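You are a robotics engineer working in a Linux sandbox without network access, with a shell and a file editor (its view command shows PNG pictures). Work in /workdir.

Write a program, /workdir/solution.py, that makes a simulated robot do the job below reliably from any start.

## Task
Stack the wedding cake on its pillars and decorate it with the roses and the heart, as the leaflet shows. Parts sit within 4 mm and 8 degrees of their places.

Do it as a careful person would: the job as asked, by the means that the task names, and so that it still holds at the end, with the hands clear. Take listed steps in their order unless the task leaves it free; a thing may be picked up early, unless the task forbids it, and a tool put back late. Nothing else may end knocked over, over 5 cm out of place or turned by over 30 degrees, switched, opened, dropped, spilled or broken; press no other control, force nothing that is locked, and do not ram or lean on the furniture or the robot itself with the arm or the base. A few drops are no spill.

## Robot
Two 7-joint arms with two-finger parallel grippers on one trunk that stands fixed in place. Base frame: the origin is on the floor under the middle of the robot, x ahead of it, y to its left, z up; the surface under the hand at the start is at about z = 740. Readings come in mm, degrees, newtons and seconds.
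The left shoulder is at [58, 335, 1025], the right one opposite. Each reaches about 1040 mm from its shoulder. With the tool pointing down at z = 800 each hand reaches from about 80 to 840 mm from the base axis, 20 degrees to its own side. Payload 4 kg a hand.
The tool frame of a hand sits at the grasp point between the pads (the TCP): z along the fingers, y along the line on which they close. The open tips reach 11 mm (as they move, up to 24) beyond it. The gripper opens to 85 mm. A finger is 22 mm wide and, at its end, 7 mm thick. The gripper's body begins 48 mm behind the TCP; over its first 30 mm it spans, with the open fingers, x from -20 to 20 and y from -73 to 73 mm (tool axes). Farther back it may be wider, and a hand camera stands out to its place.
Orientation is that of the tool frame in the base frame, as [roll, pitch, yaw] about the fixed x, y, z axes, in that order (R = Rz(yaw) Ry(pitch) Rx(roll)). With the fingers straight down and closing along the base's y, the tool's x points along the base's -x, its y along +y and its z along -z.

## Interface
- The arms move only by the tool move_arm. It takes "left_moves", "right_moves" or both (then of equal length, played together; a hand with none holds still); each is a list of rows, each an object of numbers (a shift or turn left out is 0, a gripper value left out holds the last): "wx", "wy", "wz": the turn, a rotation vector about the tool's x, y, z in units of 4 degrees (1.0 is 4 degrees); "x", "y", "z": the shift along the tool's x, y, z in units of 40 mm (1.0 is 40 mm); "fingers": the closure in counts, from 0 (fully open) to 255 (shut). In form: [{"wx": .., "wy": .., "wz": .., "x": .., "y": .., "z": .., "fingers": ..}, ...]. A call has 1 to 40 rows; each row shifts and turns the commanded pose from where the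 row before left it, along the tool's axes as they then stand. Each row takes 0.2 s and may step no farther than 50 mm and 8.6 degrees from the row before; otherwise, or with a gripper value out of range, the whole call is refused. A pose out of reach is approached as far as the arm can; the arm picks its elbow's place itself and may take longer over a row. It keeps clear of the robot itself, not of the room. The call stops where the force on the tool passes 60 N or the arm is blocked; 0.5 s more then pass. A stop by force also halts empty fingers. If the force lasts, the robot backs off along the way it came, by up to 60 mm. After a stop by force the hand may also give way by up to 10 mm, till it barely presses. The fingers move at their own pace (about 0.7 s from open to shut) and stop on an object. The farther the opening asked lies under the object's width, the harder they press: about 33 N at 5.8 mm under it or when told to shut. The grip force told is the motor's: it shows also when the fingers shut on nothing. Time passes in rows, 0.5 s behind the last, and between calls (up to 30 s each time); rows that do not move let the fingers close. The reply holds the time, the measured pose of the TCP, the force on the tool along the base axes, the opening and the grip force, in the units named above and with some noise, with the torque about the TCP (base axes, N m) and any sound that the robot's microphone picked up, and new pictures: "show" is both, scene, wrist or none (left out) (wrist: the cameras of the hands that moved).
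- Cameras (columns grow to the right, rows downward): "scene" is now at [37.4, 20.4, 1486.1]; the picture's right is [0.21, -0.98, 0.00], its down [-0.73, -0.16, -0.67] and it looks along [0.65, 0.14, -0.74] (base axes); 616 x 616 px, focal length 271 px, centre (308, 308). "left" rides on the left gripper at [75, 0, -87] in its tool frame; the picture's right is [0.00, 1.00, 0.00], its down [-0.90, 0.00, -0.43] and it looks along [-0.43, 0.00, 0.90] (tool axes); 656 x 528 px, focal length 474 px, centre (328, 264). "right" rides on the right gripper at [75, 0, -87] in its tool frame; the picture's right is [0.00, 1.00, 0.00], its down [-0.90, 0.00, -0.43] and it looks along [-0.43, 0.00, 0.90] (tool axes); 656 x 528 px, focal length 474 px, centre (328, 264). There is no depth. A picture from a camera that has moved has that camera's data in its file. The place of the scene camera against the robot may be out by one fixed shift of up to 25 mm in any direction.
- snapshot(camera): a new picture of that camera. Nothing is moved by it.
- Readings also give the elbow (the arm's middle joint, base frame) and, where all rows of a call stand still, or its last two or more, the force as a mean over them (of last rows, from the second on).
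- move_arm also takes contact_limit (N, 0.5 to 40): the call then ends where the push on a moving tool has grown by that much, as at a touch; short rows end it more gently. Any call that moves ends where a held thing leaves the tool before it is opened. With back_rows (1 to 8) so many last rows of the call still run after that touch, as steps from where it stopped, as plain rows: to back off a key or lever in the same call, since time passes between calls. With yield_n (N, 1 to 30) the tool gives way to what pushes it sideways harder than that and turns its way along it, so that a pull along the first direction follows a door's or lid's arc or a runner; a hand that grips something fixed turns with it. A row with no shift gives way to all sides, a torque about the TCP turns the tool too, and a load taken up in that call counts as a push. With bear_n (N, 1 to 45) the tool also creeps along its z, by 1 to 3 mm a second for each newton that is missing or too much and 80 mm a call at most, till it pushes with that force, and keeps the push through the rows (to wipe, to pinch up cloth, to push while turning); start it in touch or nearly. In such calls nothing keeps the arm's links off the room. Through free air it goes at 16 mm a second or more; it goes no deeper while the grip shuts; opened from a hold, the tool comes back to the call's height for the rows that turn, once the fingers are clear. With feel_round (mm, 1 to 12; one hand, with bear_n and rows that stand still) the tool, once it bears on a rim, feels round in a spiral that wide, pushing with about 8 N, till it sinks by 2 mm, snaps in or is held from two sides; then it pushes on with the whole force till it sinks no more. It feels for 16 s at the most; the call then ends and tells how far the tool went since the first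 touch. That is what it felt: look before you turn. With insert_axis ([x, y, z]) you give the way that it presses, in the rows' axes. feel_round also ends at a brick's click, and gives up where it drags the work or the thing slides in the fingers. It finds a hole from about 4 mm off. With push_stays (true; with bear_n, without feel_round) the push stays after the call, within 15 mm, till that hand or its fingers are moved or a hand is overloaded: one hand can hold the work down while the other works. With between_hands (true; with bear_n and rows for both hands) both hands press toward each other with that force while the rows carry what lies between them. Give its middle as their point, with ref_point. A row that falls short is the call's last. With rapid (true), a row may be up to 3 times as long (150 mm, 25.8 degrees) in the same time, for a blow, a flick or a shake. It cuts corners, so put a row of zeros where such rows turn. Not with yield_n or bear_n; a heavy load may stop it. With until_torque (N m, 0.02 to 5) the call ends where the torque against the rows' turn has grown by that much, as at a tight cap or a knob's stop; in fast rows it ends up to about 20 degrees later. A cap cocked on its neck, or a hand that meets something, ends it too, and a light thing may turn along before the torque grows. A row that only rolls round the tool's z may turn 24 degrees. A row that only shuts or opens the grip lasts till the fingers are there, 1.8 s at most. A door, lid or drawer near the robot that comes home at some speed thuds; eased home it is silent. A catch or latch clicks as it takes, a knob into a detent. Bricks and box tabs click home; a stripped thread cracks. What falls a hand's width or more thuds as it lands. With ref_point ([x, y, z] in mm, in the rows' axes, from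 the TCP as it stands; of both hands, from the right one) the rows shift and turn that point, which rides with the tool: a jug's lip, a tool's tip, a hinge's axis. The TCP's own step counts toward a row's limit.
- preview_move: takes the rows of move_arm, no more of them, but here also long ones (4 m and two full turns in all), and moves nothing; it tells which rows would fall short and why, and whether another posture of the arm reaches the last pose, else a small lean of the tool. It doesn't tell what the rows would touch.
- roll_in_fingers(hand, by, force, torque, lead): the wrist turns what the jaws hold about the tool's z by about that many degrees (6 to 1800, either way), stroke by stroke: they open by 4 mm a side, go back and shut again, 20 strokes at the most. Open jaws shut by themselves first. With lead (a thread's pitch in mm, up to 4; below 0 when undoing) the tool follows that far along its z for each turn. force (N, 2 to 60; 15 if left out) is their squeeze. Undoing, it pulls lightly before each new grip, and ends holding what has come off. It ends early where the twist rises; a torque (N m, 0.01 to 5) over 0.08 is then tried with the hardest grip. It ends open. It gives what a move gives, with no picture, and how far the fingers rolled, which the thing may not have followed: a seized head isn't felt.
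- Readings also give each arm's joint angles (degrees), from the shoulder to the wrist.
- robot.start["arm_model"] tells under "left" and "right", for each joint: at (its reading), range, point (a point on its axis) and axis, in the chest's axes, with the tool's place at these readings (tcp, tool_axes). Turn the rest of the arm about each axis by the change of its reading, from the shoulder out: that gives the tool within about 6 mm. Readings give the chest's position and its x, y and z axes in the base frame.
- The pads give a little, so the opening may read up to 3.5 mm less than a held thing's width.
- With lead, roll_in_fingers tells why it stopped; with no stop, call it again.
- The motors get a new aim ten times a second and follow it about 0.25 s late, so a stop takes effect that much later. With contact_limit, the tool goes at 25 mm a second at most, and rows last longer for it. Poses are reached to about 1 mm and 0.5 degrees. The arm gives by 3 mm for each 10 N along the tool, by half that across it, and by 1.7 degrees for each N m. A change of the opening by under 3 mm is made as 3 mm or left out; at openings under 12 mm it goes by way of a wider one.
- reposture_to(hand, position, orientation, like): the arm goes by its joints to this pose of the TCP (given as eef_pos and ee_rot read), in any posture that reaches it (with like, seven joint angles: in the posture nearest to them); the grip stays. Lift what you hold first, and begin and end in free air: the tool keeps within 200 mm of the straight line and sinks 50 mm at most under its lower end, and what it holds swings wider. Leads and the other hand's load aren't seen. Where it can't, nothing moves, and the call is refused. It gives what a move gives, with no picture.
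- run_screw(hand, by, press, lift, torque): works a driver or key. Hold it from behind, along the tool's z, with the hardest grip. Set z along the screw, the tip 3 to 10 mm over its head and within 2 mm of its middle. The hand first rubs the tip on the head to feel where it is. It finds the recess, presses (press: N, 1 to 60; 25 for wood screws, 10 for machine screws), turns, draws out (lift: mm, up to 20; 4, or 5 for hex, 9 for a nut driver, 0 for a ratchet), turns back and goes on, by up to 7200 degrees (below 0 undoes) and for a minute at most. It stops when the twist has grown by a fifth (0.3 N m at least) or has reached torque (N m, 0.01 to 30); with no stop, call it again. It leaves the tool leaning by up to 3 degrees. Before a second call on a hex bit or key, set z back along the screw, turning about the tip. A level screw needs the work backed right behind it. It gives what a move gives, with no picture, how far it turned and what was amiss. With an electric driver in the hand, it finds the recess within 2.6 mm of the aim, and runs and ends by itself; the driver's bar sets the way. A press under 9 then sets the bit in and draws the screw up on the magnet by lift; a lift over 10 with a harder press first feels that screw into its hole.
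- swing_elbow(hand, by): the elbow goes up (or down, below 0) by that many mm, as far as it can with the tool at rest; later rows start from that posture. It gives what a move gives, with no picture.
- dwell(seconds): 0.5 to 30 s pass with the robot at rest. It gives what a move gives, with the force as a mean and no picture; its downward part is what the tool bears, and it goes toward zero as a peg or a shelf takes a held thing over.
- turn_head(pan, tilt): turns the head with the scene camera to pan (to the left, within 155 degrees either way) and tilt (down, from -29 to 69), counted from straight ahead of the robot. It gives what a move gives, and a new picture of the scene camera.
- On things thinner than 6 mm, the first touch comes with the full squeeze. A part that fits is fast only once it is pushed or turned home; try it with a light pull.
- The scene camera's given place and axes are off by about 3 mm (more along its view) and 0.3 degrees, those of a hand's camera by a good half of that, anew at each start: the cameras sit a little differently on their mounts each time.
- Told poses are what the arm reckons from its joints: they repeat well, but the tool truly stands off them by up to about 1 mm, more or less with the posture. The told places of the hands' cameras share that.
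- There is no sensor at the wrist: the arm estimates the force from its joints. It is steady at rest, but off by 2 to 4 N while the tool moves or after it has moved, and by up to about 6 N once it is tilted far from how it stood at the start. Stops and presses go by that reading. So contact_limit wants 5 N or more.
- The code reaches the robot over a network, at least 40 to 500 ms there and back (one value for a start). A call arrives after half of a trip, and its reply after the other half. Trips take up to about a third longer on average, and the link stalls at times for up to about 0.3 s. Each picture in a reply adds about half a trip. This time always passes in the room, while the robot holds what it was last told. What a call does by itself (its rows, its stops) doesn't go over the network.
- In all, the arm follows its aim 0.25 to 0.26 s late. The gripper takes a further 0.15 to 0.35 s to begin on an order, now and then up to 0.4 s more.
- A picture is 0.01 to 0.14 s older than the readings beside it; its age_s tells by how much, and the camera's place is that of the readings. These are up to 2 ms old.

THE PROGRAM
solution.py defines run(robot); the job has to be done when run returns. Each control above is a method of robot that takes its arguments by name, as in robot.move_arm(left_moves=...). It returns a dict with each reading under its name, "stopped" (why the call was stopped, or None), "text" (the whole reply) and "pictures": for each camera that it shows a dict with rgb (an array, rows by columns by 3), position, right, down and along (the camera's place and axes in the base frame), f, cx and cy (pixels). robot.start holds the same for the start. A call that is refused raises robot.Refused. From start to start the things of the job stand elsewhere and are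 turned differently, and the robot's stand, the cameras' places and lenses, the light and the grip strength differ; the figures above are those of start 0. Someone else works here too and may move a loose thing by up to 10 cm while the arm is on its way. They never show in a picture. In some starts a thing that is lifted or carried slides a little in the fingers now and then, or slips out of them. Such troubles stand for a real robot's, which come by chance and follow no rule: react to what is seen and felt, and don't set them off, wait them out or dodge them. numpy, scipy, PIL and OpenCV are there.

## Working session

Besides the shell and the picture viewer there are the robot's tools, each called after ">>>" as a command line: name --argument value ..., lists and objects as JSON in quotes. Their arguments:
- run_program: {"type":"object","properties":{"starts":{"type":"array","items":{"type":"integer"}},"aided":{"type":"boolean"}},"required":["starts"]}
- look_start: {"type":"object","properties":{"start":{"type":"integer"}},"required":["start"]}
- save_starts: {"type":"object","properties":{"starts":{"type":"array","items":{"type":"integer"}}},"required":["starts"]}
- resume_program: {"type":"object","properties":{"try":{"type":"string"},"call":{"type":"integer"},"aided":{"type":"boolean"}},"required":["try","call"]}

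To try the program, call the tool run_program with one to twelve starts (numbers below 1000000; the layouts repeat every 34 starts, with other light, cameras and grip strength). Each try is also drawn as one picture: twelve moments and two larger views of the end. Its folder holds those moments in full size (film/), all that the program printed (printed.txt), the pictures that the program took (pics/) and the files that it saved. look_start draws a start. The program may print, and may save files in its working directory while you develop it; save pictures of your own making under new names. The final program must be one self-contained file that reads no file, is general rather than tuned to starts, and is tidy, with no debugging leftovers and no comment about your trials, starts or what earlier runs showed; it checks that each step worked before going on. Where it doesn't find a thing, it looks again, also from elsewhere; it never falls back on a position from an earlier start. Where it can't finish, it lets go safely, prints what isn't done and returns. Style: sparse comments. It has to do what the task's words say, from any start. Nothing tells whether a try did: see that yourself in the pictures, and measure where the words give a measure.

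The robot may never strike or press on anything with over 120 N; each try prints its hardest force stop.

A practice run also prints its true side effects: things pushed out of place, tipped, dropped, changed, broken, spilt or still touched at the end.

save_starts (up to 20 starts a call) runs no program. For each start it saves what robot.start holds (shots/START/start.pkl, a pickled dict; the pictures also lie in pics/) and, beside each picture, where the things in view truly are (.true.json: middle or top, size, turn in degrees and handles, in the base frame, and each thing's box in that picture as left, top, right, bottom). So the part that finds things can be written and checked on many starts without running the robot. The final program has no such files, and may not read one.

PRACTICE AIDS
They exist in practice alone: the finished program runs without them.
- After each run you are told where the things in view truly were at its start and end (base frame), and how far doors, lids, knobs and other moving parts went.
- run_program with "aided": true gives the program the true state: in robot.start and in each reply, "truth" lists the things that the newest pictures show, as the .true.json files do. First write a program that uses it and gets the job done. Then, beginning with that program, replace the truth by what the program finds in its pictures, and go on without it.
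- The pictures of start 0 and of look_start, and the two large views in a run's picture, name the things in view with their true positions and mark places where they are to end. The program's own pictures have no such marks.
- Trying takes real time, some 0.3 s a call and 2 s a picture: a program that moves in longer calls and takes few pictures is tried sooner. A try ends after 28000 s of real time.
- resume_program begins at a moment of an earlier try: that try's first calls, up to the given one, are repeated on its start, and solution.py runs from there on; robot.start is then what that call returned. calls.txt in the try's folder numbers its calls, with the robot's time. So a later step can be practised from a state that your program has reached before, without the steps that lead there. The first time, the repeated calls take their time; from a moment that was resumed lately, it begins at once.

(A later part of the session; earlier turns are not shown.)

```bash
cd /workdir/dev; cat src/b_vision.py
```

```text
# Seeing

def log_colour(picture):
    return np.log(cv2.GaussianBlur(picture["rgb"].astype(np.float32), (0, 0), 0.7) + 4)


def colour_cast(picture):
    """Most of a picture taken from above shows the grey table."""
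    usable = (picture["rgb"].max(2) < 250) & (picture["rgb"].min(2) > 50)
    colour = log_colour(picture)[usable]
    return np.median(colour - colour[:, 1:2], axis=0)


def blobs(mask, least, most):
    count, labels, stats, _ = cv2.connectedComponentsWithStats(mask.astype(np.uint8))
    found = []
    for label in range(1, count):
        x, y, w, h, area = stats[label]
        if least <= area <= most and x > 0 and y > 0 and x + w < mask.shape[1] and y + h < mask.shape[0]:
            rows, cols = np.nonzero(labels[y:y + h, x:x + w] == label)
            found.append(np.c_[cols + x, rows + y].astype(float))
    return found


def best_trial(cost, bounds, trials):
    """Improves on the trials, which are rows, and returns the best one and its cost."""
    best = differential_evolution(lambda q: cost(q.T), bounds, strategy="rand1bin", maxiter=40, tol=1e-3,
                                  mutation=(0.4, 0.8), recombination=0.95, seed=0, polish=False, init=trials,
                                  updating="deferred", vectorized=True)
    return best.x, best.fun


class View:
    """A picture of the left hand's camera. Mount is the camera's true pose in the tool frame."""

    def __init__(self, picture, mount, cast):
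        axes = np.stack([picture["right"], picture["down"], picture["along"]], 1)
        R = Rotation.from_matrix(axes @ CAMERA_AXES.T).as_matrix()
        self.tool = Pose(picture["position"] - R @ CAMERA_AT, R)
        self.eye = self.tool @ mount
        self.f, self.centre = picture["f"], np.array([picture["cx"], picture["cy"]]) - 0.5
        colour = log_colour(picture) - cast
        self.light = colour.mean(2)
        self.yellow = colour[..., 1] - colour[..., 2]
        self.red = colour[..., 0] - colour[..., 1] - self.yellow

    def project(self, points):
        local = (points - self.eye.p) @ self.eye.R
        return local[..., :2] / local[..., 2:] * self.f + self.centre

    def on_plane(self, pixels, z):
        rays = np.insert((np.atleast_2d(pixels) - self.centre) / self.f, 2, 1, axis=1) @ self.eye.R.T
        return self.eye.p + rays * (z - self.eye.p[2]) / np.minimum(rays[:, 2:], -1e-3)

    def scale(self, point):
        """Millimetres to a pixel at that point."""
        return (point - self.eye.p) @ self.eye.R[:, 2] / self.f

    def sample(self, channel, points):
        pixels = self.project(points).astype(np.float32).reshape(-1, points.shape[-2], 2)
        return cv2.remap(channel, pixels, None, cv2.INTER_LINEAR).reshape(points.shape[:-1] + channel.shape[2:])

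    def slopes(self, blur, plain_roses=False):
        """How brightness and colour change to the right and downward."""
        channels = np.dstack([self.light, self.yellow + self.red])
        if plain_roses:
            channels[self.bloom] = 3.8, 0.8
        smooth = cv2.GaussianBlur(channels, (0, 0), blur)
        return np.dstack([cv2.Sobel(smooth, -1, 1, 0), cv2.Sobel(smooth, -1, 0, 1)]) * blur / 3

    def on_edges(self, slopes, trials):
        """How well the strokes of each trial lie on edges in the picture, from 0 to 1."""
        along = np.gradient(self.project(trials), axis=2)
        along /= np.linalg.norm(along, axis=3, keepdims=True)
        change = self.sample(slopes, trials.reshape(len(trials), -1, 3)).reshape(*trials.shape[:3], 4)
        edges = np.linalg.norm((change[..., :2] * along[..., 1:] - change[..., 2:] * along[..., :1]).mean(2), axis=2)
        return (edges / (edges + 0.08)).mean(1)

    @cached_property
    def rosy(self):
        return cv2.morphologyEx(np.uint8(self.red > 0.24), cv2.MORPH_CLOSE, np.ones((3, 3), np.uint8))

    @cached_property
    def bloom(self):
        """Where petals or the green beneath them show."""
        return (self.rosy > 0) | (self.red + self.yellow < -0.08)

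    @cached_property
    def blobs(self):
        around = cv2.morphologyEx(self.light, cv2.MORPH_CLOSE, np.ones((55, 55), np.uint8))
        golden = cv2.morphologyEx(self.yellow, cv2.MORPH_TOPHAT, np.ones((33, 33), np.uint8))
        return {"dark": blobs((self.light < around - 0.53) & (self.red < 0.2), 6, 2500),
                "gold": blobs((golden > 0.21) & (self.light > np.log(38)), 3, 900),
                "red": blobs(self.rosy, 80, 40000)}

    def spots(self, look, size, z):
        """Pixels and places, at height z, of the blobs that have this look and radius."""
        found = []
        for blob in self.blobs[look]:
            pixel = blob.mean(0)
            point = self.on_plane(pixel, z)[0]
            if look == "dark":
                narrow, wide = 2 * np.sqrt(np.abs(np.linalg.eigvalsh(np.cov(self.on_plane(blob, z)[:, :2].T))))
                fits = abs(wide - size - 0.3) < 0.85 and narrow > 0.72 * wide
            else:
                slant = np.cos(np.arctan(np.linalg.norm(pixel - self.centre) / self.f))
                share = np.sqrt(len(blob) / np.pi * slant) * self.scale(point) / size
                fits = 0.5 < share < 1.7 if look == "gold" else 0.8 < share < 1.15
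            if fits:
                found.append((pixel, point))
        return found


@dataclass
class Match:
    view: View
    mark: Mark
    pixel: np.ndarray
    point: np.ndarray

    def misfit(self, place):
        point = place.at(self.mark.point)
        doubt = {"dark": 0.3, "gold": 0.45, "red": 1.5}[self.mark.look]
        return (self.view.project(point) - self.pixel) * self.view.scale(point) / doubt


def agreeing(matches, place):
    """The matches that agree with this place, one for each mark in each view, and their score."""
    points = place.at([match.mark.point for match in matches])
    eyes = np.array([match.view.eye.p for match in matches])
    rays = np.array([match.point for match in matches]) - eyes
    gaps = np.linalg.norm(np.cross(points - eyes, rays), axis=1) / np.linalg.norm(rays, axis=1)
    best = {}
    for k in np.nonzero(gaps < 4)[0]:
        match, key = matches[k], (id(matches[k].view), id(matches[k].mark))
        if match.mark.look == "gold" and ahead(bearing(points[k] - place.p)) @ rays[k] > -0.2 * np.linalg.norm(rays[k]):
            continue
        if gaps[k] < best.get(key, (4 if match.mark.look == "red" else 2.6,))[0]:
            best[key] = (gaps[k], match)
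    return [match for _, match in best.values()], sum(1 - gap / 10 for gap, _ in best.values())


def has_ribbon(view, stand, place):
    toward = bearing(view.eye.p - place.p)
    points = np.array([place.p + ahead(toward + a) * stand.radius + z * UP
                       for z in (19, 23, 27) for a in range(-60, 61, 20)])
    return (view.sample(view.red, points).reshape(3, -1).max(0) > 0.12).sum() >= 3


def ribbon_shift(view, stand, place):
    """How much higher than expected the top of the tier's ribbon shows."""
    heights, toward = np.arange(10, 45, 0.25), bearing(view.eye.p - place.p)
    points = np.array([place.p + ahead(toward + a) * stand.radius + heights[:, None] * UP for a in range(-20, 21, 5)])
    red = np.median(view.sample(view.red, points), axis=0)
    return heights[red > max(0.12, red.max() / 2)].max(initial=0) - 29.2


def pairings(views, stand, guess):
    """Every blob with every mark of the stand that it may be."""
    level = stand.level if guess is None else guess.p[2]
    matches, spots = [], {}
    for view, mark in product(views, stand.marks()):
        key = (id(view), mark.look, mark.size, mark.point[2])
        if key not in spots:
            spots[key] = view.spots(mark.look, mark.size, level + mark.point[2])
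        matches += [Match(view, mark, pixel, point) for pixel, point in spots[key]
                    if guess is None or np.linalg.norm((point - guess.p)[:2]) < 2 * stand.radius + 130]
    return matches


def in_place(view, stand):
    """Whether the view, which may be a grazing one, shows the stand where it is thought to be."""
    matches = pairings([view], stand, stand.place)
    count = len(agreeing(matches, stand.place)[0]) if matches else 0
    return count + (stand.beads > 0 and has_ribbon(view, stand, stand.place)) >= 2


def identify(views, stand, guess, others=()):
    """The stand's place and the matches that show it. Of places that fit alike, the one nearest the guess is taken."""
    level = stand.level if guess is None else guess.p[2]
    matches = pairings(views, stand, guess)
    old_yaw = 0 if guess is None else guess.yaw
    places = [(old_yaw, match, match) for match in matches]
    for a, b in combinations(matches, 2):
        wanted, seen = (b.mark.point - a.mark.point)[:2], (b.point - a.point)[:2]
        if np.hypot(*wanted) > 15 and abs(np.hypot(*wanted) - np.hypot(*seen)) < 3:
            places.append((bearing(seen) - bearing(wanted), a, b))
    best = (0, None, [])
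    for yaw, a, b in places:
        place = upright((a.point + b.point - turn("z", yaw) @ (a.mark.point + b.mark.point)) / 2, yaw)
        place.p[2] = level
        if any(np.linalg.norm((place.p - other.place.p)[:2]) < other.radius + stand.radius for other in others):
            continue
        found, score = agreeing(matches, place)
        swung = abs(wrap(yaw - old_yaw))
        score -= swung / 150
        if guess is None or np.linalg.norm((place.p - guess.p)[:2]) > 12 or swung > 12:
            enough = len(found) >= 4 or (len(stand.sites) == 1 and any(match.mark.site for match in found))
            if not enough or (stand.beads and len(found) < 6 and not has_ribbon(views[0], stand, place)):
                continue
            score -= 0.9
        if score > best[0]:
            best = (score, place, found)
    return best[1:]


def refine(matches, place, level, slack, firm):
    """The place that fits the matches best. Slack says how far height and tilt may be off;
    a firm place is given up only as far as the matches demand."""
    def changed(q):
        return Pose(place.p + q[:3], Rotation.from_rotvec(q[3:], degrees=True).as_matrix() @ place.R)

    def misfits(q):
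        expected = [*(q[:2] / (1.5 if firm else 20)), (place.p[2] + q[2] - level) / slack,
                    *(q[3:5] / (0.3 * slack)), q[5] / (1.2 if firm else 5)]
        return np.concatenate([*(match.misfit(changed(q)) for match in matches), expected])

    result = changed(least_squares(misfits, np.zeros(6), loss="soft_l1", f_scale=1.5).x)
    return result if slack > 2 else upright(result.p, result.yaw)


def fit_mount(view):
    """The camera's pose on the hand, from the edges of the open fingers, and the misfit in pixels."""
    def find(edge, span):
        pixels = view.project(view.tool.at(edge))
        inside = view.project(view.tool.at([5, 1.05 * edge[0, 1], 0]))
        normal = (pixels[-1] - pixels[0])[::-1] * [1, -1]
        normal *= np.sign(normal @ (pixels[7] - inside)) / np.linalg.norm(normal)
        steps = np.arange(-span, span, 0.25)
        across = (pixels[:, None] + steps[:, None] * normal).astype(np.float32)
        profile = np.median(cv2.remap(np.exp(view.light), across, None, cv2.INTER_LINEAR), axis=0)
        slope = np.gradient(profile).clip(1e-3)
        weights = slope ** 2 * (np.abs(steps - steps[np.argmax(slope / profile)]) < 2.5)
        return edge[7], pixels[7] + normal * np.average(steps, weights=weights), normal

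    def misfits(at):
        view.eye = view.tool @ Pose(at, CAMERA_AXES)
        return np.array([(view.project(view.tool.at(point)) - pixel) @ normal for point, pixel, normal in found])

    edges = [np.linspace(start, end, 15) * [1, side * OPEN / 2, 1] for side in (1, -1)
             for start, end in (((-11, 1, -20), (-11, 1, 2)), ((-6, 1, 10.8), (7, 1, 10.8)))]
    at = CAMERA_AT
    for span in (28, 8):
        found = [find(edge, span) for edge in edges]
        at = least_squares(misfits, at, loss="soft_l1", f_scale=0.5).x
        misfit = np.abs(misfits(at)).max()
    return Pose(at, CAMERA_AXES), misfit


def fit_outline(view, strokes, guess, pivot, drop, rise, pitch, roll=0):
    """The pose at which the strokes lie best on edges in the picture, and how well, from 0 to 1.
    It may lie lower or higher than the guess, and pitched or rolled about the height of the pivot."""
    def cost(trials, slopes):
        R = Rotation.from_euler("xy", trials[:, 3:], degrees=True).as_matrix()
        turned = (strokes - pivot * UP) @ R.transpose(0, 2, 1)[:, None] + pivot * UP
        points = guess.at(turned + trials[:, None, None, :3])
        return np.abs(trials) @ [0.006, 0.006, 0.002, 0.002, 0.002] - view.on_edges(slopes, points)

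    depth, coarse = min(pitch, 4), 2 if roll else 1
    soft, sharp = view.slopes(1.6), view.slopes(0.8)
    trials = grid(np.linspace(-depth, depth, 5), [0], np.arange(-drop, rise, 0.4 * coarse),
                  np.arange(-roll, roll + 1, 2), np.arange(-pitch, pitch + 1, coarse))
    costs = np.concatenate([cost(part, soft) for part in np.array_split(trials, len(trials) // 2000 + 1)])
    trials = trials[np.argsort(costs)[:80]]
    trials += np.random.default_rng(0).normal(size=trials.shape) * [0.3, 0.3, 0, 0.3, 0]
    bounds = [(-1.5 * depth, 1.5 * depth), (-2, 2), (-drop, rise), (-roll - 2, roll + 2), (-pitch, pitch)]
    best, least = best_trial(lambda q: cost(q, sharp), bounds, trials)
    x, y, z, rolled, pitched = best * [1, bool(roll), 1, bool(roll), 1]
    return guess @ Pose([x, y, z + pivot], turn("xy", [rolled, pitched])) @ Pose(-pivot * UP), -least


def fit_hold(view, kind, tool):
    """The tool's pose on the part in its fingers, which may have slid."""
    guess, pivot = view.tool @ tool.inverse(), tool.at([0, 0, 12])[2]
    near, wide = ((3, 3, 0), (10, 6, 0)) if kind in ROSES else ((3, 3, 2), (20, 12, 24, 14 * (kind is HEART)))
    (near, near_score), (wide, wide_score) = (fit_outline(view, kind.outline, guess, pivot, *limits)
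                                              for limits in (near, wide))
    part, tip = wide if wide_score > near_score + 0.04 else near, Pose([0, 0, -kind.spike])
    return part.inverse() @ view.tool if (part @ tip).distance(guess @ tip) > 2 else tool


def hole_shows(view, hole, size):
    return any(np.linalg.norm(point - hole) < 3.5 for _, point in view.spots("dark", size, hole[2]))


def standing(view, stand, site):
    """Whether a part is seen to stand in this hole."""
    kind, hole = site.kind, stand.hole(site)
    if hole_shows(view, hole, kind.hole):
        return False
    if kind in ROSES:
        return (view.sample(view.red, hole + ring(0.6 * kind.radius, 0.6 * kind.height, 12)) > 0.24).sum() >= 11
    guess = upright(hole, stand.place.yaw if kind is HEART else bearing(hole - view.eye.p))
    return fit_outline(view, kind.outline[kind.outline[:, 0, 2] > 0], guess, 0, 2, 5, 2)[1] > 0.45


# A fallen part. A trial is a row of x, y and z of its middle, the heading of its top, and its tilt.

def lying_axes(trials, sight=-UP):
    z = Rotation.from_euler("yz", trials[:, [4, 3]], degrees=True).apply(UP)
    y = np.cross(z, sight)
    y /= np.linalg.norm(y, axis=1, keepdims=True)
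    return np.stack([np.cross(y, z), y, z], 1)


def lying(kind, trial):
    """The pose of the part, with its x downward."""
    return Pose(trial[:3], lying_axes(np.array([trial]))[0].T) @ Pose(-kind.middle * UP)


def laid(view, kind, strokes, trials):
    sight = trials[:, :3] - view.eye.p
    axes = lying_axes(trials, -UP if kind is HEART else sight)
    if kind in ROSES:
        axes[:, 0] *= -np.sign((axes[:, 2] * sight).sum(1, keepdims=True))
    return trials[:, None, None, :3] + (strokes - kind.middle * UP) @ axes[:, None]


def roundness(view, kind, trials):
    """How clearly each trial is brighter along its middle than at its flanks, as a pillar or a spike is."""
    sides = kind.whole_outline[(kind.whole_outline[..., 0] == 0).all(1)]
    inner, outer = (view.sample(view.light, laid(view, kind, sides * [1, share, 1], trials).reshape(len(trials), -1, 3))
                    for share in (0.4, 1))
    rise = (inner - outer).reshape(len(trials), -1, 2, 4).min(2)
    return (rise / (np.abs(rise) + 0.04)).mean((1, 2))


def likeness(view, slopes, kind, trials):
    edges = view.on_edges(slopes, laid(view, kind, kind.whole_outline, trials))
    return edges if kind is HEART else edges + roundness(view, kind, trials) / 3


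def resting(view, pixel, height, columns):
    """The point behind the pixel that is so high over the table or a stand, unless something known hides it."""
    ray = view.on_plane(pixel, TABLE + height + np.arange(300, -3, -2.0)[:, None])
    ray = ray[:np.argmax(distances(ray - height * UP, columns[columns[:, 2] > 25]) < 0.5) + 1]
    if clearance(ray, columns) > 0 and 230 < ray[-1, 0] < 830 and -280 < ray[-1, 1] < 600:
        return ray[-1]


def patch_hints(view, kind, columns):
    """Sets of trials, one at each patch of the colour of a rose or the heart."""
    coloured = np.uint8(view.yellow > 0.5 if kind is HEART else view.bloom)
    patches = cv2.morphologyEx(coloured, cv2.MORPH_CLOSE, np.ones((13, 13)))
    depth = cv2.GaussianBlur(cv2.distanceTransform(patches, cv2.DIST_L2, 5), (0, 0), 2)
    for y, x in np.argwhere((depth > 5) & (depth == cv2.dilate(depth, np.ones((25, 25))))):
        if (point := resting(view, np.array([x, y]), kind.lying_height, columns)) is not None:
            yield point, grid(np.arange(-4, 7, 2), [-2, 0, 2], [0], np.arange(0, 360, 5), kind.lying_tilts)


def edge_hints(view, kind, columns):
    """Sets of trials, one at each straight edge that may be a pillar's."""
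    contrast = (view.light - cv2.medianBlur(np.uint8(view.light * 40), 31) / 40) * 300 + 128
    for ends in cv2.createLineSegmentDetector().detect(np.uint8(contrast.clip(0, 255)))[0].reshape(-1, 2, 2):
        if (point := resting(view, ends.mean(0), kind.lying_height, columns)) is not None:
            edge = np.subtract(*view.on_plane(ends, point[2]))
            if 0.25 < np.linalg.norm(edge) / kind.height < 1:
                headings = [bearing(edge), bearing(-edge)]
                yield point, grid(np.arange(-18, 19, 3), np.arange(-7.5, 8, 1.5), [0], headings, kind.lying_tilts)


def sightings(view, kind, columns):
    """What looks somewhat like the fallen part, as scores and trials."""
    slopes, found = view.slopes(1.2, plain_roses=True), []
    for point, trials in (edge_hints if kind in PILLARS else patch_hints)(view, kind, columns):
        trials[:, :3] = point + Rotation.from_euler("z", trials[:, 3:4], degrees=True).apply(trials[:, :3])
        scores = roundness(view, kind, trials) if kind in PILLARS else likeness(view, slopes, kind, trials)
        found.append((scores.max(), trials[scores.argmax()]))
    return found


def distinct(found):
    """The trials of the sightings, best first and one to a place."""
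    kept = []
    for _, trial in sorted(found, key=lambda sighting: -sighting[0]):
        if all(np.linalg.norm(trial[:3] - other[:3]) > 20 for other in kept):
            kept.append(trial)
    return kept


def fit_lying(views, kind, trial):
    """How well the views show the part resting near this trial, and the trial that fits them best."""
    def cost(trials):
        lowest = trials[:, 2] + (lying_axes(trials)[..., 2] @ (kind.points() - kind.middle * UP).T).min(1)
        unrest = 0.015 * np.abs(lowest - level) + 0.005 * np.abs(trials[:, 4:] - kind.lying_tilts).min(1)
        return unrest - np.mean([likeness(view, changes, kind, trials) for view, changes in zip(views, slopes)], axis=0)

    chance, level = np.random.default_rng(0), trial[2] - kind.lying_height
    for blur, span in ((2.5, [8, 8, 8, 15, 25]), (0.8, [2, 2, 2, 4, 6])):
        slopes = [view.slopes(blur, plain_roses=True) for view in views]
        trials = trial + chance.normal(0, 0.35, (100, 5)) * span
        trial, least = best_trial(cost, np.c_[trial - span, trial + span], trials)
    return -least, trial


def settled(part, kind, columns):
    """The part lowered till it rests on what is beneath it."""
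    points = part.at(kind.points())
    inside = np.linalg.norm(points[:, None, :2] - columns[:, :2], axis=2) < columns[:, 2] - 3
    gaps = points[:, 2:] - columns[:, 3]
    return part.moved(-max(0, min(gaps[inside & (gaps > -4)], default=0)) * UP)
```

```bash
cd /workdir/dev; sed -n 300,350p src/d_job.py; cat build.sh; ls ../runs | tail -20; grep -n -i -B8 -A30 "left the tool" ../runs/041_start78/dev.txt | sed -n 1,120p
```

```text
        """Looks for the part in its hole and where it came from, or else all over the table, and picks it up."""
        kind, found = site.kind, []
        for owner, hole in ((stand, site), (self.rack, self.hold.home)):
            self.locate(owner)
            target = owner.hole(hole) + kind.height / 2 * UP
            views = (self.look_at(target, 220, 30, aside) for aside in (5, 25, 45))
            hole.filled = sum(standing(view, owner, hole) for view in views) > 1
            if hole.filled:
                self.hold = None
                return
        self.arms.grip(OPEN)
        for spot in grid([340, 540, 720], [-120, 160, 440], [TABLE + 50]):
            with suppress(*self.troubles):
                found += sightings(self.look_at(spot, 360, -20, 5 + self.failures % 3 * 45), kind, self.columns())
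        for trial in distinct(found)[:4]:
            if part := self.examine(kind, trial):
                return self.pick_up(kind, part)
        raise Trouble(f"the {kind.name} is lost")

    def examine(self, kind, trial):
        """The pose of the fallen part, if close views from several sides show it near the trial."""
        point, columns, views = trial[:3], self.columns(), []
        around = [viewpoint(point, facing(point) + aside, lean, distance)
                  for aside, (lean, distance) in product(range(10, 300, 20), ((-8, 210), (-22, 300)))]
        for pose in around:
            sight = np.linspace(pose.at(CAMERA_AT), point + 25 * UP, 30)
            if (spare_reach(pose) > 10 and not cramped(pose) and clearance(sight, columns) > 0
                    and all(abs(wrap(pose.yaw - view.tool.yaw)) > 55 for view in views) and len(views) < 4):
                with suppress(*self.troubles):
                    if clearance(pose.at(hand_points(OPEN)), columns) > 15:
                        self.travel(pose)
                        views.append(self.look())
        found = [(score, other) for view in views for score, other in sightings(view, kind, columns)
                 if np.linalg.norm(other[:3] - point) < 30]
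        trials = [other for _, other in sorted(found, key=lambda sighting: -sighting[0])[:4]]
        score, trial = max((fit_lying(views, kind, other) for other in trials), key=lambda fit: fit[0], default=(0, 0))
        if len(views) > 1 and score > 0.52:
            return settled(lying(kind, trial), kind, columns)

    def pick_up(self, kind, part):
        """Takes a part that lies, if there is room with a grip that serves to set it in, or else crosswise."""
        arms, columns, options = self.arms, self.columns(), []
        opening = kind.width + 7.5
        points = np.vstack([hand_points(opening), hand_points(kind.width)])
        for (tool, depth, crosswise), spin in product(kind.lying_grips(), [0] if kind is HEART else range(0, 360, 15)):
            pose = part @ upright([0, 0, 0], spin) @ tool
            if (pose.R[2, 2] < -0.4 and 5 < winding(pose) < 305 and not cramped(pose)
                    and spare_reach(pose.moved(70 * UP)) > 5 and clearance(pose.at(points), columns) > 0.8):
                room = clearance(pose.at(points), columns[:-1] - [0, 0, 0, 6])
                score = depth / 2 + min(room, 7) - 4 * crosswise - 12 * abs(pose.R[2, 1]) - pose.R[2, 2]
                options.append((score, (pose, tool, crosswise)))
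#!/bin/bash
# build.sh [dev]
cd /workdir/dev/src
cat [a-y]_*.py > ../vm.py
if [ "$1" = dev ]; then cat ../vm.py z_dev.py > /workdir/solution.py; else cp ../vm.py /workdir/solution.py; fi
python3 -m pyflakes ../vm.py 2>/dev/null; python3 -c "import ast;ast.parse(open('/workdir/solution.py').read())"; wc -l ../vm.py
039_start12
039_start18
039_start53
039_start70
039_start71
039_start72
039_start73
039_start74
040_start0
040_start2
040_start3
040_start4
041_start75
041_start76
041_start77
041_start78
041_start79
041_start80
041_start81
041_start82
194-[c440 t662]  upd middle tier ggd [638.7 183.7 886.8] 4.7 err [-2.3  0.7 -0.2] yaw -0.3 
195-[c444 t671]    hand short pillar [-4.6 -0.9 23.5] tilt 0 yaw -106.0 at [618.0, 202.0, 970.0] w 11.9 21.7
196-[c447 t675] == bring_small 
197-[c450 t678]  upd middle tier gg [639.4 183.6 887.1] 4.7 err [-1.6  0.6  0.1] yaw -0.3 
198-[c453 t681]  upd small tier gd [716.8 443.2 740. ] 1.5 err [-2.2  0.2 -0. ] yaw -0.5 
199-[c456 t684]  upd small tier gd [716.4 443.2 739.9] 1.7 err [-2.6  0.2 -0.1] yaw -0.3 
200-[c458 t688]  upd small tier gd [716.3 443.1 739.9] 1.9 err [-2.7  0.1 -0.1] yaw -0.1 
201-[c464 t697]    hand small cake tier [-31.2  -0.7  16.7] tilt 0 yaw -88.0 at [719.0, 443.0, 769.0] w 85.3 0.1
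202:[c469 t708] STOP stopped in row 8 (left hand): the held thing left the tool; the commanded pose is now the measured one F [-2.0, 2.4, 0.6] w 51.6
203-[c471 t710]    hand small cake tier [ 1.  -0.4 37.6] tilt 0 yaw -96.0 at [720.0, 445.0, 769.0] w 46.4 3.5
204-[c471 t710]    ribbon -29.2
205-[c471 t710] HOLE SHOWS False
206-[c477 t722] PRINT Trying again: the small tier was not carried to its place.
207-[c481 t728] == bring_small 
208-[c484 t732]  upd middle tier gg [639.4 184.1 887. ] 5.0 err [-1.6  1.1  0. ] yaw 0.0 
209-[c487 t735]  upd small tier gd [716.3 443.9 740. ] -7.3 err [-2.7 -0.1 -0. ] yaw -0.3 
210-[c490 t738]  upd small tier gd [716.1 443.6 740. ] -7.0 err [-2.9 -0.4 -0. ] yaw 0.0 
211-[c492 t741]  upd small tier gd [716.  443.8 739.9] -6.8 err [-3.  -0.2 -0.1] yaw 0.2 
212-[c498 t750]    hand small cake tier [-32.1  -0.6  16.2] tilt 0 yaw -97.0 at [719.0, 444.0, 769.0] w 85.3 0.0
213-[c504 t762]    hand small cake tier [-2.4 -0.5 12. ] tilt 0 yaw -97.0 at [719.0, 445.0, 793.0] w 46.4 3.5
214-[c504 t762]    ribbon 2.8
215-[c507 t771]    hand small cake tier [-1.6 -1.2 11.7] tilt 0 yaw -85.0 at [603.0, 165.0, 1060.0] w 46.4 3.2
216-[c510 t774]    hand small cake tier [-1.2 -1.  11.8] tilt 0 yaw -85.0 at [642.0, 185.0, 1058.0] w 46.4 2.6
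217-[c510 t774]    ribbon 2.8
218-[c514 t783] == seated small tier 
219-[c520 t789]  upd small tier ggdgd [641.1 184.1 996.5] 4.7 err [-0.9  1.1 -1.5] yaw -0.3 tilt 0.3
220-[c520 t789] == take heart
221-[c523 t793]  upd rack dddddddddddd [611.3 -98.6 738.4] 20.6  
222-[c526 t796]  upd rack ddddddd [611.7 -98.9 738.8] 20.6  
223-[c533 t809]  upd rack dddddddddd [611.6 -98.9 738.7] 20.5  
224-[c534 t809] == insert small tier 0,0
225-[c537 t815]  upd small tier gd [638.9 184.2 997.7] 4.6 err [-3.1  1.2 -0.3] yaw -0.4 
226-[c540 t820]  upd small tier d [639.2 183.9 998.1] 4.6 err [-2.8  0.9  0.1] yaw -0.4 
227-[c551 t842] PRINT insert small tier 0,0
228-[c551 t842] cpu 43.62251759
```

```bash
cd /workdir && dev/build.sh && grep -n -i -E "truth|open\(|pickle|dev|start[0-9]" solution.py; python3 -m pyflakes solution.py; md5sum solution.py
```

```text
1500 ../vm.py
ffcb0e863b9acb9752f14967a321859d  solution.py
python3.13: No module named pyflakes
```

>>> run_program --starts '[20,21,22,23,24,25,26]'

```text
start 20: the program ran to its end; ended at 873 s after 554 calls; force stops 0; side effects: none; picture: runs/042_start20/film.png
truly, at the start (base frame, mm): bottom cake tier middle [636.0, 184.0, 781.0], turned -87.0 degrees; middle cake tier middle [554.0, 415.0, 773.0], turned -86.0 degrees; small cake tier middle [704.0, 428.0, 769.0], turned -62.0 degrees; long pillar middle [683.0, -43.0, 802.0], turned -101.0 degrees; short pillar middle [632.0, -33.0, 796.0], turned -101.0 degrees; sugar rose middle [530.0, -13.0, 781.0], turned -101.0 degrees; long pillar middle [673.0, -92.0, 802.0], turned -101.0 degrees; short pillar middle [622.0, -83.0, 796.0], turned -101.0 degrees; sugar rose middle [520.0, -63.0, 781.0], turned -101.0 degrees; long pillar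 middle [664.0, -142.0, 802.0], turned -101.0 degrees; short pillar middle [613.0, -132.0, 796.0], turned -101.0 degrees; sugar rose middle [511.0, -112.0, 781.0], turned -101.0 degrees; long pillar middle [654.0, -191.0, 802.0], turned -101.0 degrees; short pillar middle [603.0, -181.0, 796.0], turned -101.0 degrees; sugar rose middle [501.0, -161.0, 781.0], turned -101.0 degrees; large sugar rose middle [576.0, -48.0, 783.0], turned -101.0 degrees
truly, at the end (base frame, mm): bottom cake tier middle [636.0, 184.0, 781.0], turned -87.0 degrees; middle cake tier middle [635.0, 184.0, 920.0], turned -86.0 degrees; small cake tier middle [636.0, 184.0, 1027.0], turned -86.0 degrees; sugar rose middle [566.0, 180.0, 821.0], turned -83.0 degrees; sugar rose middle [632.0, 254.0, 821.0], turned -123.0 degrees; long pillar middle [602.0, 146.0, 842.0], turned -86.0 degrees; short pillar middle [614.0, 203.0, 967.0], turned -115.0 degrees; sugar rose middle [640.0, 114.0, 821.0], turned -139.0 degrees; long pillar middle [598.0, 218.0, 842.0], turned -82.0 degrees; short pillar middle [616.0, 163.0, 967.0], turned -85.0 degrees; heart topper middle [636.0, 184.0, 1071.0], turned -86.0 degrees; gingerbread fence middle [585.0, 659.0, 774.0], turned -90.0 degrees; striped candy stick middle [535.0, 695.0, 770.0], turned -90.0 degrees; lower tree half middle [630.0, 653.0, 781.0], turned -90.0 degrees; spacer ring middle [580.0, -465.0, 745.0], turned -90.0 degrees; ribbed ring middle [580.0, -375.0, 747.0], turned -90.0 degrees

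start 21: the program ran to its end; ended at 874 s after 540 calls; force stops 0; side effects: none; picture: runs/042_start21/film.png
truly, at the start (base frame, mm): bottom cake tier middle [670.0, 180.0, 781.0], turned -81.0 degrees; middle cake tier middle [567.0, 410.0, 773.0], turned -101.0 degrees; small cake tier middle [727.0, 373.0, 769.0], turned -80.0 degrees; long pillar middle [716.0, -22.0, 802.0], turned -96.0 degrees; short pillar middle [665.0, -16.0, 796.0], turned -96.0 degrees; sugar rose middle [561.0, -6.0, 781.0], turned -96.0 degrees; long pillar middle [711.0, -72.0, 802.0], turned -96.0 degrees; short pillar middle [660.0, -66.0, 796.0], turned -96.0 degrees; sugar rose middle [556.0, -56.0, 781.0], turned -96.0 degrees; long pillar middle [706.0, -121.0, 802.0], turned -96.0 degrees; short pillar middle [654.0, -116.0, 796.0], turned -96.0 degrees; sugar rose middle [551.0, -105.0, 781.0], turned -96.0 degrees; long pillar middle [701.0, -171.0, 802.0], turned -96.0 degrees; short pillar middle [649.0, -166.0, 796.0], turned -96.0 degrees; sugar rose middle [546.0, -155.0, 781.0], turned -96.0 degrees; large sugar rose middle [610.0, -36.0, 783.0], turned -96.0 degrees
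truly, at the end (base frame, mm): bottom cake tier middle [670.0, 180.0, 781.0], turned -81.0 degrees; middle cake tier middle [671.0, 181.0, 920.0], turned -81.0 degrees; small cake tier middle [671.0, 180.0, 1027.0], turned -80.0 degrees; sugar rose middle [682.0, 111.0, 821.0], turned -72.0 degrees; long pillar middle [640.0, 139.0, 842.0], turned -90.0 degrees; short pillar middle [646.0, 197.0, 967.0], turned -117.0 degrees; sugar rose middle [660.0, 250.0, 821.0], turned -55.0 degrees; long pillar middle [629.0, 209.0, 842.0], turned -67.0 degrees; short pillar middle [653.0, 157.0, 967.0], turned -83.0 degrees; sugar rose middle [602.0, 169.0, 821.0], turned -68.0 degrees; heart topper middle [672.0, 181.0, 1071.0], turned -80.0 degrees; gingerbread fence middle [585.0, 659.0, 774.0], turned -90.0 degrees; striped candy stick middle [535.0, 695.0, 770.0], turned -90.0 degrees; lower tree half middle [630.0, 653.0, 781.0], turned -90.0 degrees; spacer ring middle [580.0, -465.0, 745.0], turned -90.0 degrees; ribbed ring middle [580.0, -375.0, 747.0], turned -90.0 degrees
Trying again: the long pillar is not seen in its hole.
Trying again: the rack is not where it was.

start 22: the program ran to its end; ended at 699 s after 514 calls; force stops 0; side effects: none; picture: runs/042_start22/film.png
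truly, at the start (base frame, mm): bottom cake tier middle [615.0, 182.0, 781.0], turned -92.0 degrees; middle cake tier middle [531.0, 410.0, 773.0], turned -92.0 degrees; small cake tier middle [677.0, 362.0, 769.0], turned -92.0 degrees; long pillar middle [673.0, 8.0, 802.0], turned -64.0 degrees; short pillar middle [627.0, -15.0, 796.0], turned -64.0 degrees; sugar rose middle [533.0, -60.0, 781.0], turned -64.0 degrees; long pillar middle [695.0, -37.0, 802.0], turned -64.0 degrees; short pillar middle [648.0, -60.0, 796.0], turned -64.0 degrees; sugar rose middle [555.0, -105.0, 781.0], turned -64.0 degrees; long pillar middle [717.0, -82.0, 802.0], turned -64.0 degrees; short pillar middle [670.0, -105.0, 796.0], turned -64.0 degrees; sugar rose middle [577.0, -150.0, 781.0], turned -64.0 degrees; long pillar middle [739.0, -127.0, 802.0], turned -64.0 degrees; short pillar middle [692.0, -150.0, 796.0], turned -64.0 degrees; sugar rose middle [598.0, -195.0, 781.0], turned -64.0 degrees; large sugar rose middle [591.0, -60.0, 783.0], turned -64.0 degrees
truly, at the end (base frame, mm): bottom cake tier middle [615.0, 182.0, 781.0], turned -92.0 degrees; middle cake tier middle [615.0, 181.0, 920.0], turned -93.0 degrees; small cake tier middle [617.0, 181.0, 1027.0], turned -93.0 degrees; sugar rose middle [612.0, 112.0, 821.0], turned -45.0 degrees; long pillar middle [578.0, 146.0, 842.0], turned -79.0 degrees; short pillar middle [593.0, 162.0, 967.0], turned -41.0 degrees; sugar rose middle [617.0, 251.0, 821.0], turned -30.0 degrees; long pillar middle [580.0, 219.0, 842.0], turned -68.0 degrees; short pillar middle [596.0, 202.0, 967.0], turned -85.0 degrees; sugar rose middle [545.0, 184.0, 821.0], turned -43.0 degrees; heart topper middle [617.0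, 180.0, 1071.0], turned -93.0 degrees; gingerbread fence middle [585.0, 659.0, 774.0], turned -90.0 degrees; striped candy stick middle [535.0, 695.0, 770.0], turned -90.0 degrees; lower tree half middle [630.0, 653.0, 781.0], turned -90.0 degrees; spacer ring middle [580.0, -465.0, 745.0], turned -90.0 degrees; ribbed ring middle [580.0, -375.0, 747.0], turned -90.0 degrees

start 23: the program ran to its end; ended at 696 s after 514 calls; force stops 0; side effects: none; picture: runs/042_start23/film.png
truly, at the start (base frame, mm): bottom cake tier middle [640.0, 197.0, 781.0], turned -86.0 degrees; middle cake tier middle [574.0, 420.0, 773.0], turned -102.0 degrees; small cake tier middle [735.0, 432.0, 769.0], turned -97.0 degrees; long pillar middle [690.0, 15.0, 802.0], turned -86.0 degrees; short pillar middle [638.0, 12.0, 796.0], turned -86.0 degrees; sugar rose middle [535.0, 4.0, 781.0], turned -86.0 degrees; long pillar middle [694.0, -35.0, 802.0], turned -86.0 degrees; short pillar middle [642.0, -38.0, 796.0], turned -86.0 degrees; sugar rose middle [538.0, -46.0, 781.0], turned -86.0 degrees; long pillar middle [698.0, -84.0, 802.0], turned -86.0 degrees; short pillar middle [646.0, -88.0, 796.0], turned -86.0 degrees; sugar rose middle [542.0, -96.0, 781.0], turned -86.0 degrees; long pillar middle [701.0, -134.0, 802.0], turned -86.0 degrees; short pillar middle [649.0, -138.0, 796.0], turned -86.0 degrees; sugar rose middle [546.0, -146.0, 781.0], turned -86.0 degrees; large sugar rose middle [588.0, -17.0, 783.0], turned -86.0 degrees
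truly, at the end (base frame, mm): bottom cake tier middle [640.0, 197.0, 781.0], turned -86.0 degrees; middle cake tier middle [640.0, 197.0, 920.0], turned -87.0 degrees; small cake tier middle [640.0, 197.0, 1027.0], turned -88.0 degrees; sugar rose middle [644.0, 127.0, 821.0], turned -66.0 degrees; long pillar middle [606.0, 158.0, 842.0], turned -87.0 degrees; short pillar middle [618.0, 216.0, 967.0], turned -115.0 degrees; sugar rose middle [635.0, 266.0, 821.0], turned -49.0 degrees; long pillar middle [602.0, 230.0, 842.0], turned -85.0 degrees; short pillar middle [619.0, 174.0, 967.0], turned -86.0 degrees; sugar rose middle [570.0, 191.0, 821.0], turned -53.0 degrees; large sugar rose middle [639.0, 197.0, 823.0], turned -79.0 degrees; heart topper middle [640.0, 197.0, 1071.0], turned -88.0 degrees; gingerbread fence middle [585.0, 659.0, 774.0], turned -90.0 degrees; striped candy stick middle [535.0, 695.0, 770.0], turned -90.0 degrees; lower tree half middle [630.0, 653.0, 781.0], turned -90.0 degrees; spacer ring middle [580.0, -465.0, 745.0], turned -90.0 degrees

start 24: the program ran to its end; ended at 703 s after 523 calls; force stops 0; side effects: none; picture: runs/042_start24/film.png
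truly, at the start (base frame, mm): bottom cake tier middle [616.0, 185.0, 781.0], turned -95.0 degrees; middle cake tier middle [586.0, 459.0, 773.0], turned -83.0 degrees; small cake tier middle [748.0, 370.0, 769.0], turned -93.0 degrees; long pillar middle [695.0, -35.0, 802.0], turned -102.0 degrees; short pillar middle [644.0, -24.0, 796.0], turned -102.0 degrees; sugar rose middle [543.0, -2.0, 781.0], turned -102.0 degrees; long pillar middle [685.0, -83.0, 802.0], turned -102.0 degrees; short pillar middle [634.0, -73.0, 796.0], turned -102.0 degrees; sugar rose middle [532.0, -51.0, 781.0], turned -102.0 degrees; long pillar middle [674.0, -132.0, 802.0], turned -102.0 degrees; short pillar middle [623.0, -121.0, 796.0], turned -102.0 degrees; sugar rose middle [522.0, -100.0, 781.0], turned -102.0 degrees; long pillar middle [664.0, -181.0, 802.0], turned -102.0 degrees; short pillar middle [613.0, -170.0, 796.0], turned -102.0 degrees; sugar rose middle [511.0, -148.0, 781.0], turned -102.0 degrees; large sugar rose middle [588.0, -37.0, 783.0], turned -102.0 degrees
truly, at the end (base frame, mm): bottom cake tier middle [616.0, 185.0, 781.0], turned -95.0 degrees; middle cake tier middle [616.0, 183.0, 920.0], turned -95.0 degrees; small cake tier middle [615.0, 183.0, 1027.0], turned -95.0 degrees; sugar rose middle [547.0, 190.0, 821.0], turned -82.0 degrees; long pillar middle [576.0, 151.0, 842.0], turned -94.0 degrees; short pillar middle [596.0, 204.0, 967.0], turned -116.0 degrees; sugar rose middle [609.0, 114.0, 821.0], turned -142.0 degrees; long pillar middle [583.0, 223.0, 842.0], turned -91.0 degrees; short pillar middle [592.0, 164.0, 967.0], turned -86.0 degrees; heart topper middle [615.0, 183.0, 1071.0], turned -95.0 degrees; gingerbread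 fence middle [585.0, 659.0, 774.0], turned -90.0 degrees; striped candy stick middle [535.0, 695.0, 770.0], turned -90.0 degrees; lower tree half middle [630.0, 653.0, 781.0], turned -90.0 degrees; spacer ring middle [580.0, -465.0, 745.0], turned -90.0 degrees; ribbed ring middle [580.0, -375.0, 747.0], turned -90.0 degrees; pointed tree half middle [675.0, 653.0, 790.0], turned -90.0 degrees

start 25: the program ran to its end; ended at 726 s after 527 calls; force stops 0; side effects: none; picture: runs/042_start25/film.png
truly, at the start (base frame, mm): bottom cake tier middle [674.0, 177.0, 781.0], turned -98.0 degrees; middle cake tier middle [491.0, 415.0, 773.0], turned -109.0 degrees; small cake tier middle [675.0, 416.0, 769.0], turned -59.0 degrees; long pillar middle [640.0, -25.0, 802.0], turned -100.0 degrees; short pillar middle [588.0, -16.0, 796.0], turned -100.0 degrees; sugar rose middle [486.0, 1.0, 781.0], turned -100.0 degrees; long pillar middle [631.0, -74.0, 802.0], turned -100.0 degrees; short pillar middle [580.0, -66.0, 796.0], turned -100.0 degrees; sugar rose middle [478.0, -48.0, 781.0], turned -100.0 degrees; long pillar middle [623.0, -123.0, 802.0], turned -100.0 degrees; short pillar middle [572.0, -115.0, 796.0], turned -100.0 degrees; sugar rose middle [469.0, -98.0, 781.0], turned -100.0 degrees; long pillar middle [615.0, -173.0, 802.0], turned -100.0 degrees; short pillar middle [564.0, -164.0, 796.0], turned -100.0 degrees; sugar rose middle [461.0, -147.0, 781.0], turned -100.0 degrees; large sugar rose middle [533.0, -32.0, 783.0], turned -100.0 degrees
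truly, at the end (base frame, mm): bottom cake tier middle [674.0, 177.0, 781.0], turned -98.0 degrees; middle cake tier middle [673.0, 177.0, 920.0], turned -98.0 degrees; small cake tier middle [673.0, 177.0, 1027.0], turned -98.0 degrees; short pillar middle [691.0, 154.0, 967.0], turned -92.0 degrees; sugar rose middle [665.0, 108.0, 821.0], turned -71.0 degrees; long pillar middle [634.0, 146.0, 842.0], turned -96.0 degrees; short pillar middle [655.0, 200.0, 967.0], turned -115.0 degrees; sugar rose middle [685.0, 247.0, 821.0], turned -54.0 degrees; long pillar middle [643.0, 218.0, 842.0], turned -93.0 degrees; short pillar middle [649.0, 159.0, 967.0], turned -85.0 degrees; sugar rose middle [605.0, 187.0, 821.0], turned -64.0 degrees; large sugar rose middle [674.0, 177.0, 823.0], turned -78.0 degrees; heart topper middle [673.0, 177.0, 1071.0], turned -98.0 degrees; gingerbread fence middle [585.0, 659.0, 774.0], turned -90.0 degrees; striped candy stick middle [535.0, 695.0, 770.0], turned -90.0 degrees; lower tree half middle [630.0, 653.0, 781.0], turned -90.0 degrees
Trying again: the rack is not where it was.

start 26: the program ran to its end; ended at 894 s after 530 calls; force stops 0; side effects: none; picture: runs/042_start26/film.png
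truly, at the start (base frame, mm): bottom cake tier middle [679.0, 191.0, 781.0], turned -90.0 degrees; middle cake tier middle [562.0, 438.0, 773.0], turned -109.0 degrees; small cake tier middle [727.0, 368.0, 769.0], turned -83.0 degrees; long pillar middle [660.0, 0.0, 802.0], turned -101.0 degrees; short pillar middle [609.0, 10.0, 796.0], turned -101.0 degrees; sugar rose middle [507.0, 29.0, 781.0], turned -101.0 degrees; long pillar middle [651.0, -49.0, 802.0], turned -101.0 degrees; short pillar middle [600.0, -39.0, 796.0], turned -101.0 degrees; sugar rose middle [498.0, -20.0, 781.0], turned -101.0 degrees; long pillar middle [642.0, -98.0, 802.0], turned -101.0 degrees; short pillar middle [591.0, -89.0, 796.0], turned -101.0 degrees; sugar rose middle [488.0, -69.0, 781.0], turned -101.0 degrees; long pillar middle [632.0, -147.0, 802.0], turned -101.0 degrees; short pillar middle [581.0, -138.0, 796.0], turned -101.0 degrees; sugar rose middle [479.0, -118.0, 781.0], turned -101.0 degrees; large sugar rose middle [553.0, -5.0, 783.0], turned -101.0 degrees
truly, at the end (base frame, mm): bottom cake tier middle [679.0, 191.0, 781.0], turned -90.0 degrees; middle cake tier middle [680.0, 191.0, 920.0], turned -90.0 degrees; small cake tier middle [680.0, 191.0, 1027.0], turned -91.0 degrees; sugar rose middle [609.0, 191.0, 821.0], turned -81.0 degrees; long pillar middle [643.0, 154.0, 842.0], turned -89.0 degrees; sugar rose middle [679.0, 260.0, 821.0], turned -124.0 degrees; long pillar middle [643.0, 226.0, 842.0], turned -93.0 degrees; short pillar middle [659.0, 211.0, 967.0], turned -115.0 degrees; sugar rose middle [679.0, 121.0, 821.0], turned -138.0 degrees; short pillar middle [658.0, 171.0, 967.0], turned -83.0 degrees; heart topper middle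 [680.0, 190.0, 1071.0], turned -91.0 degrees; gingerbread fence middle [585.0, 659.0, 774.0], turned -90.0 degrees; striped candy stick middle [535.0, 695.0, 770.0], turned -90.0 degrees; lower tree half middle [630.0, 653.0, 781.0], turned -90.0 degrees; spacer ring middle [580.0, -465.0, 745.0], turned -90.0 degrees; ribbed ring middle [580.0, -375.0, 747.0], turned -90.0 degrees
Trying again: the long pillar is not seen in its hole.
```

View /workdir/runs/042_start21/film.png

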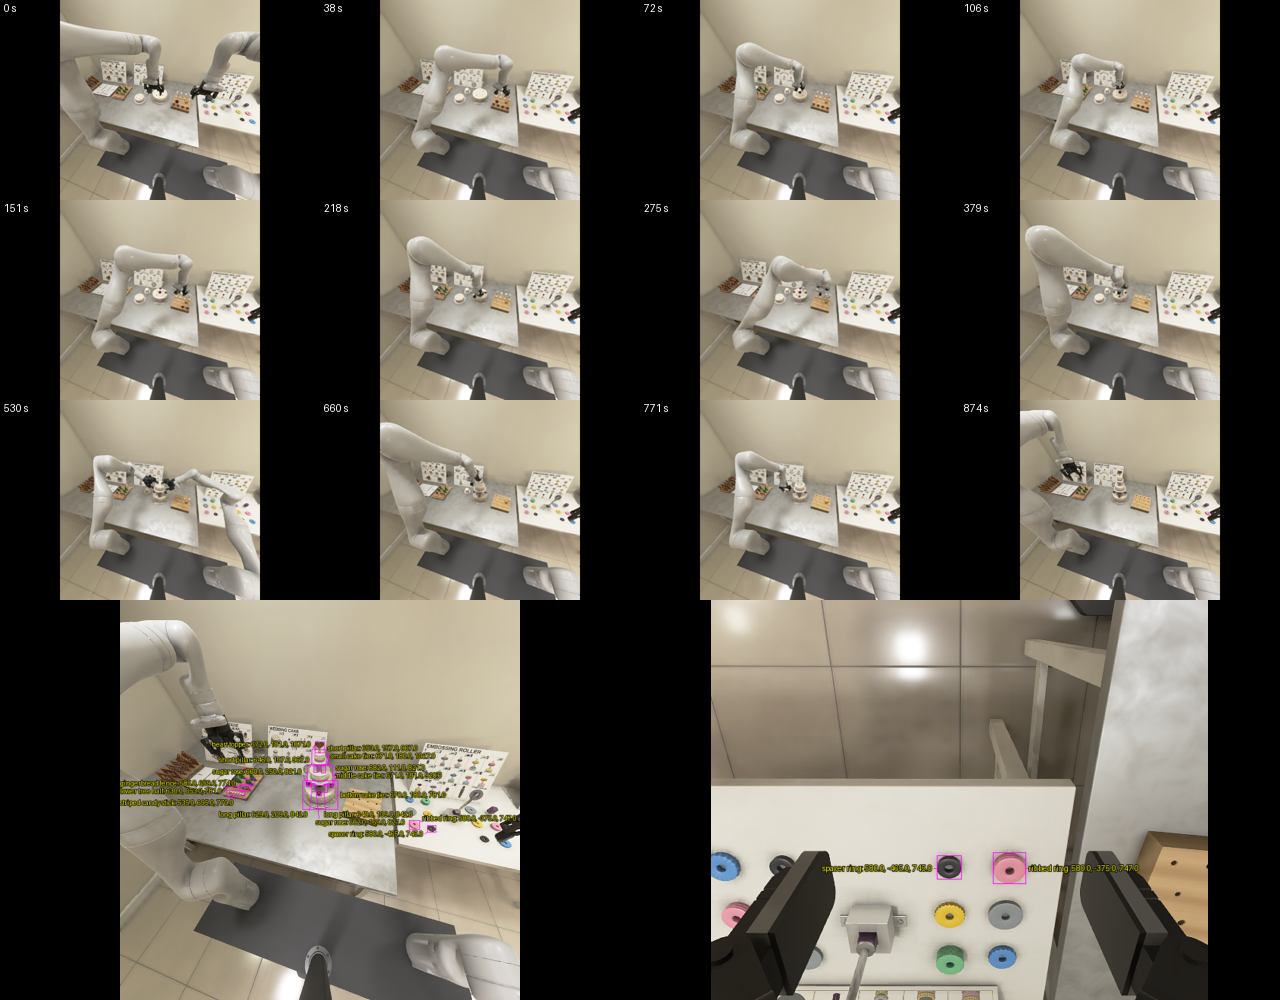

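```bash
cd /workdir/runs; ls 042_start21 042_start21/film; ls 042_start21/pics | wc -l; for s in 21 25 26; do echo == $s; cat 042_start$s/printed.txt; done; sed -n 1,5p 042_start21/calls.txt
```

```text
042_start21:
calls.txt
film
film.png
pics
printed.txt
solution.py

042_start21/film:
00_0s.png
01_38s.png
02_72s.png
03_106s.png
04_151s.png
05_218s.png
06_275s.png
07_379s.png
08_530s.png
09_660s.png
10_771s.png
11_874s.png
316
== 21
Trying again: the long pillar is not seen in its hole.
Trying again: the rack is not where it was.
== 25
Trying again: the rack is not where it was.
== 26
Trying again: the long pillar is not seen in its hole.
1 4.3 s reposture_to
2 7.1 s reposture_to
3 7.4 s snapshot
4 8.2 s preview_move
5 12.0 s move_arm
```

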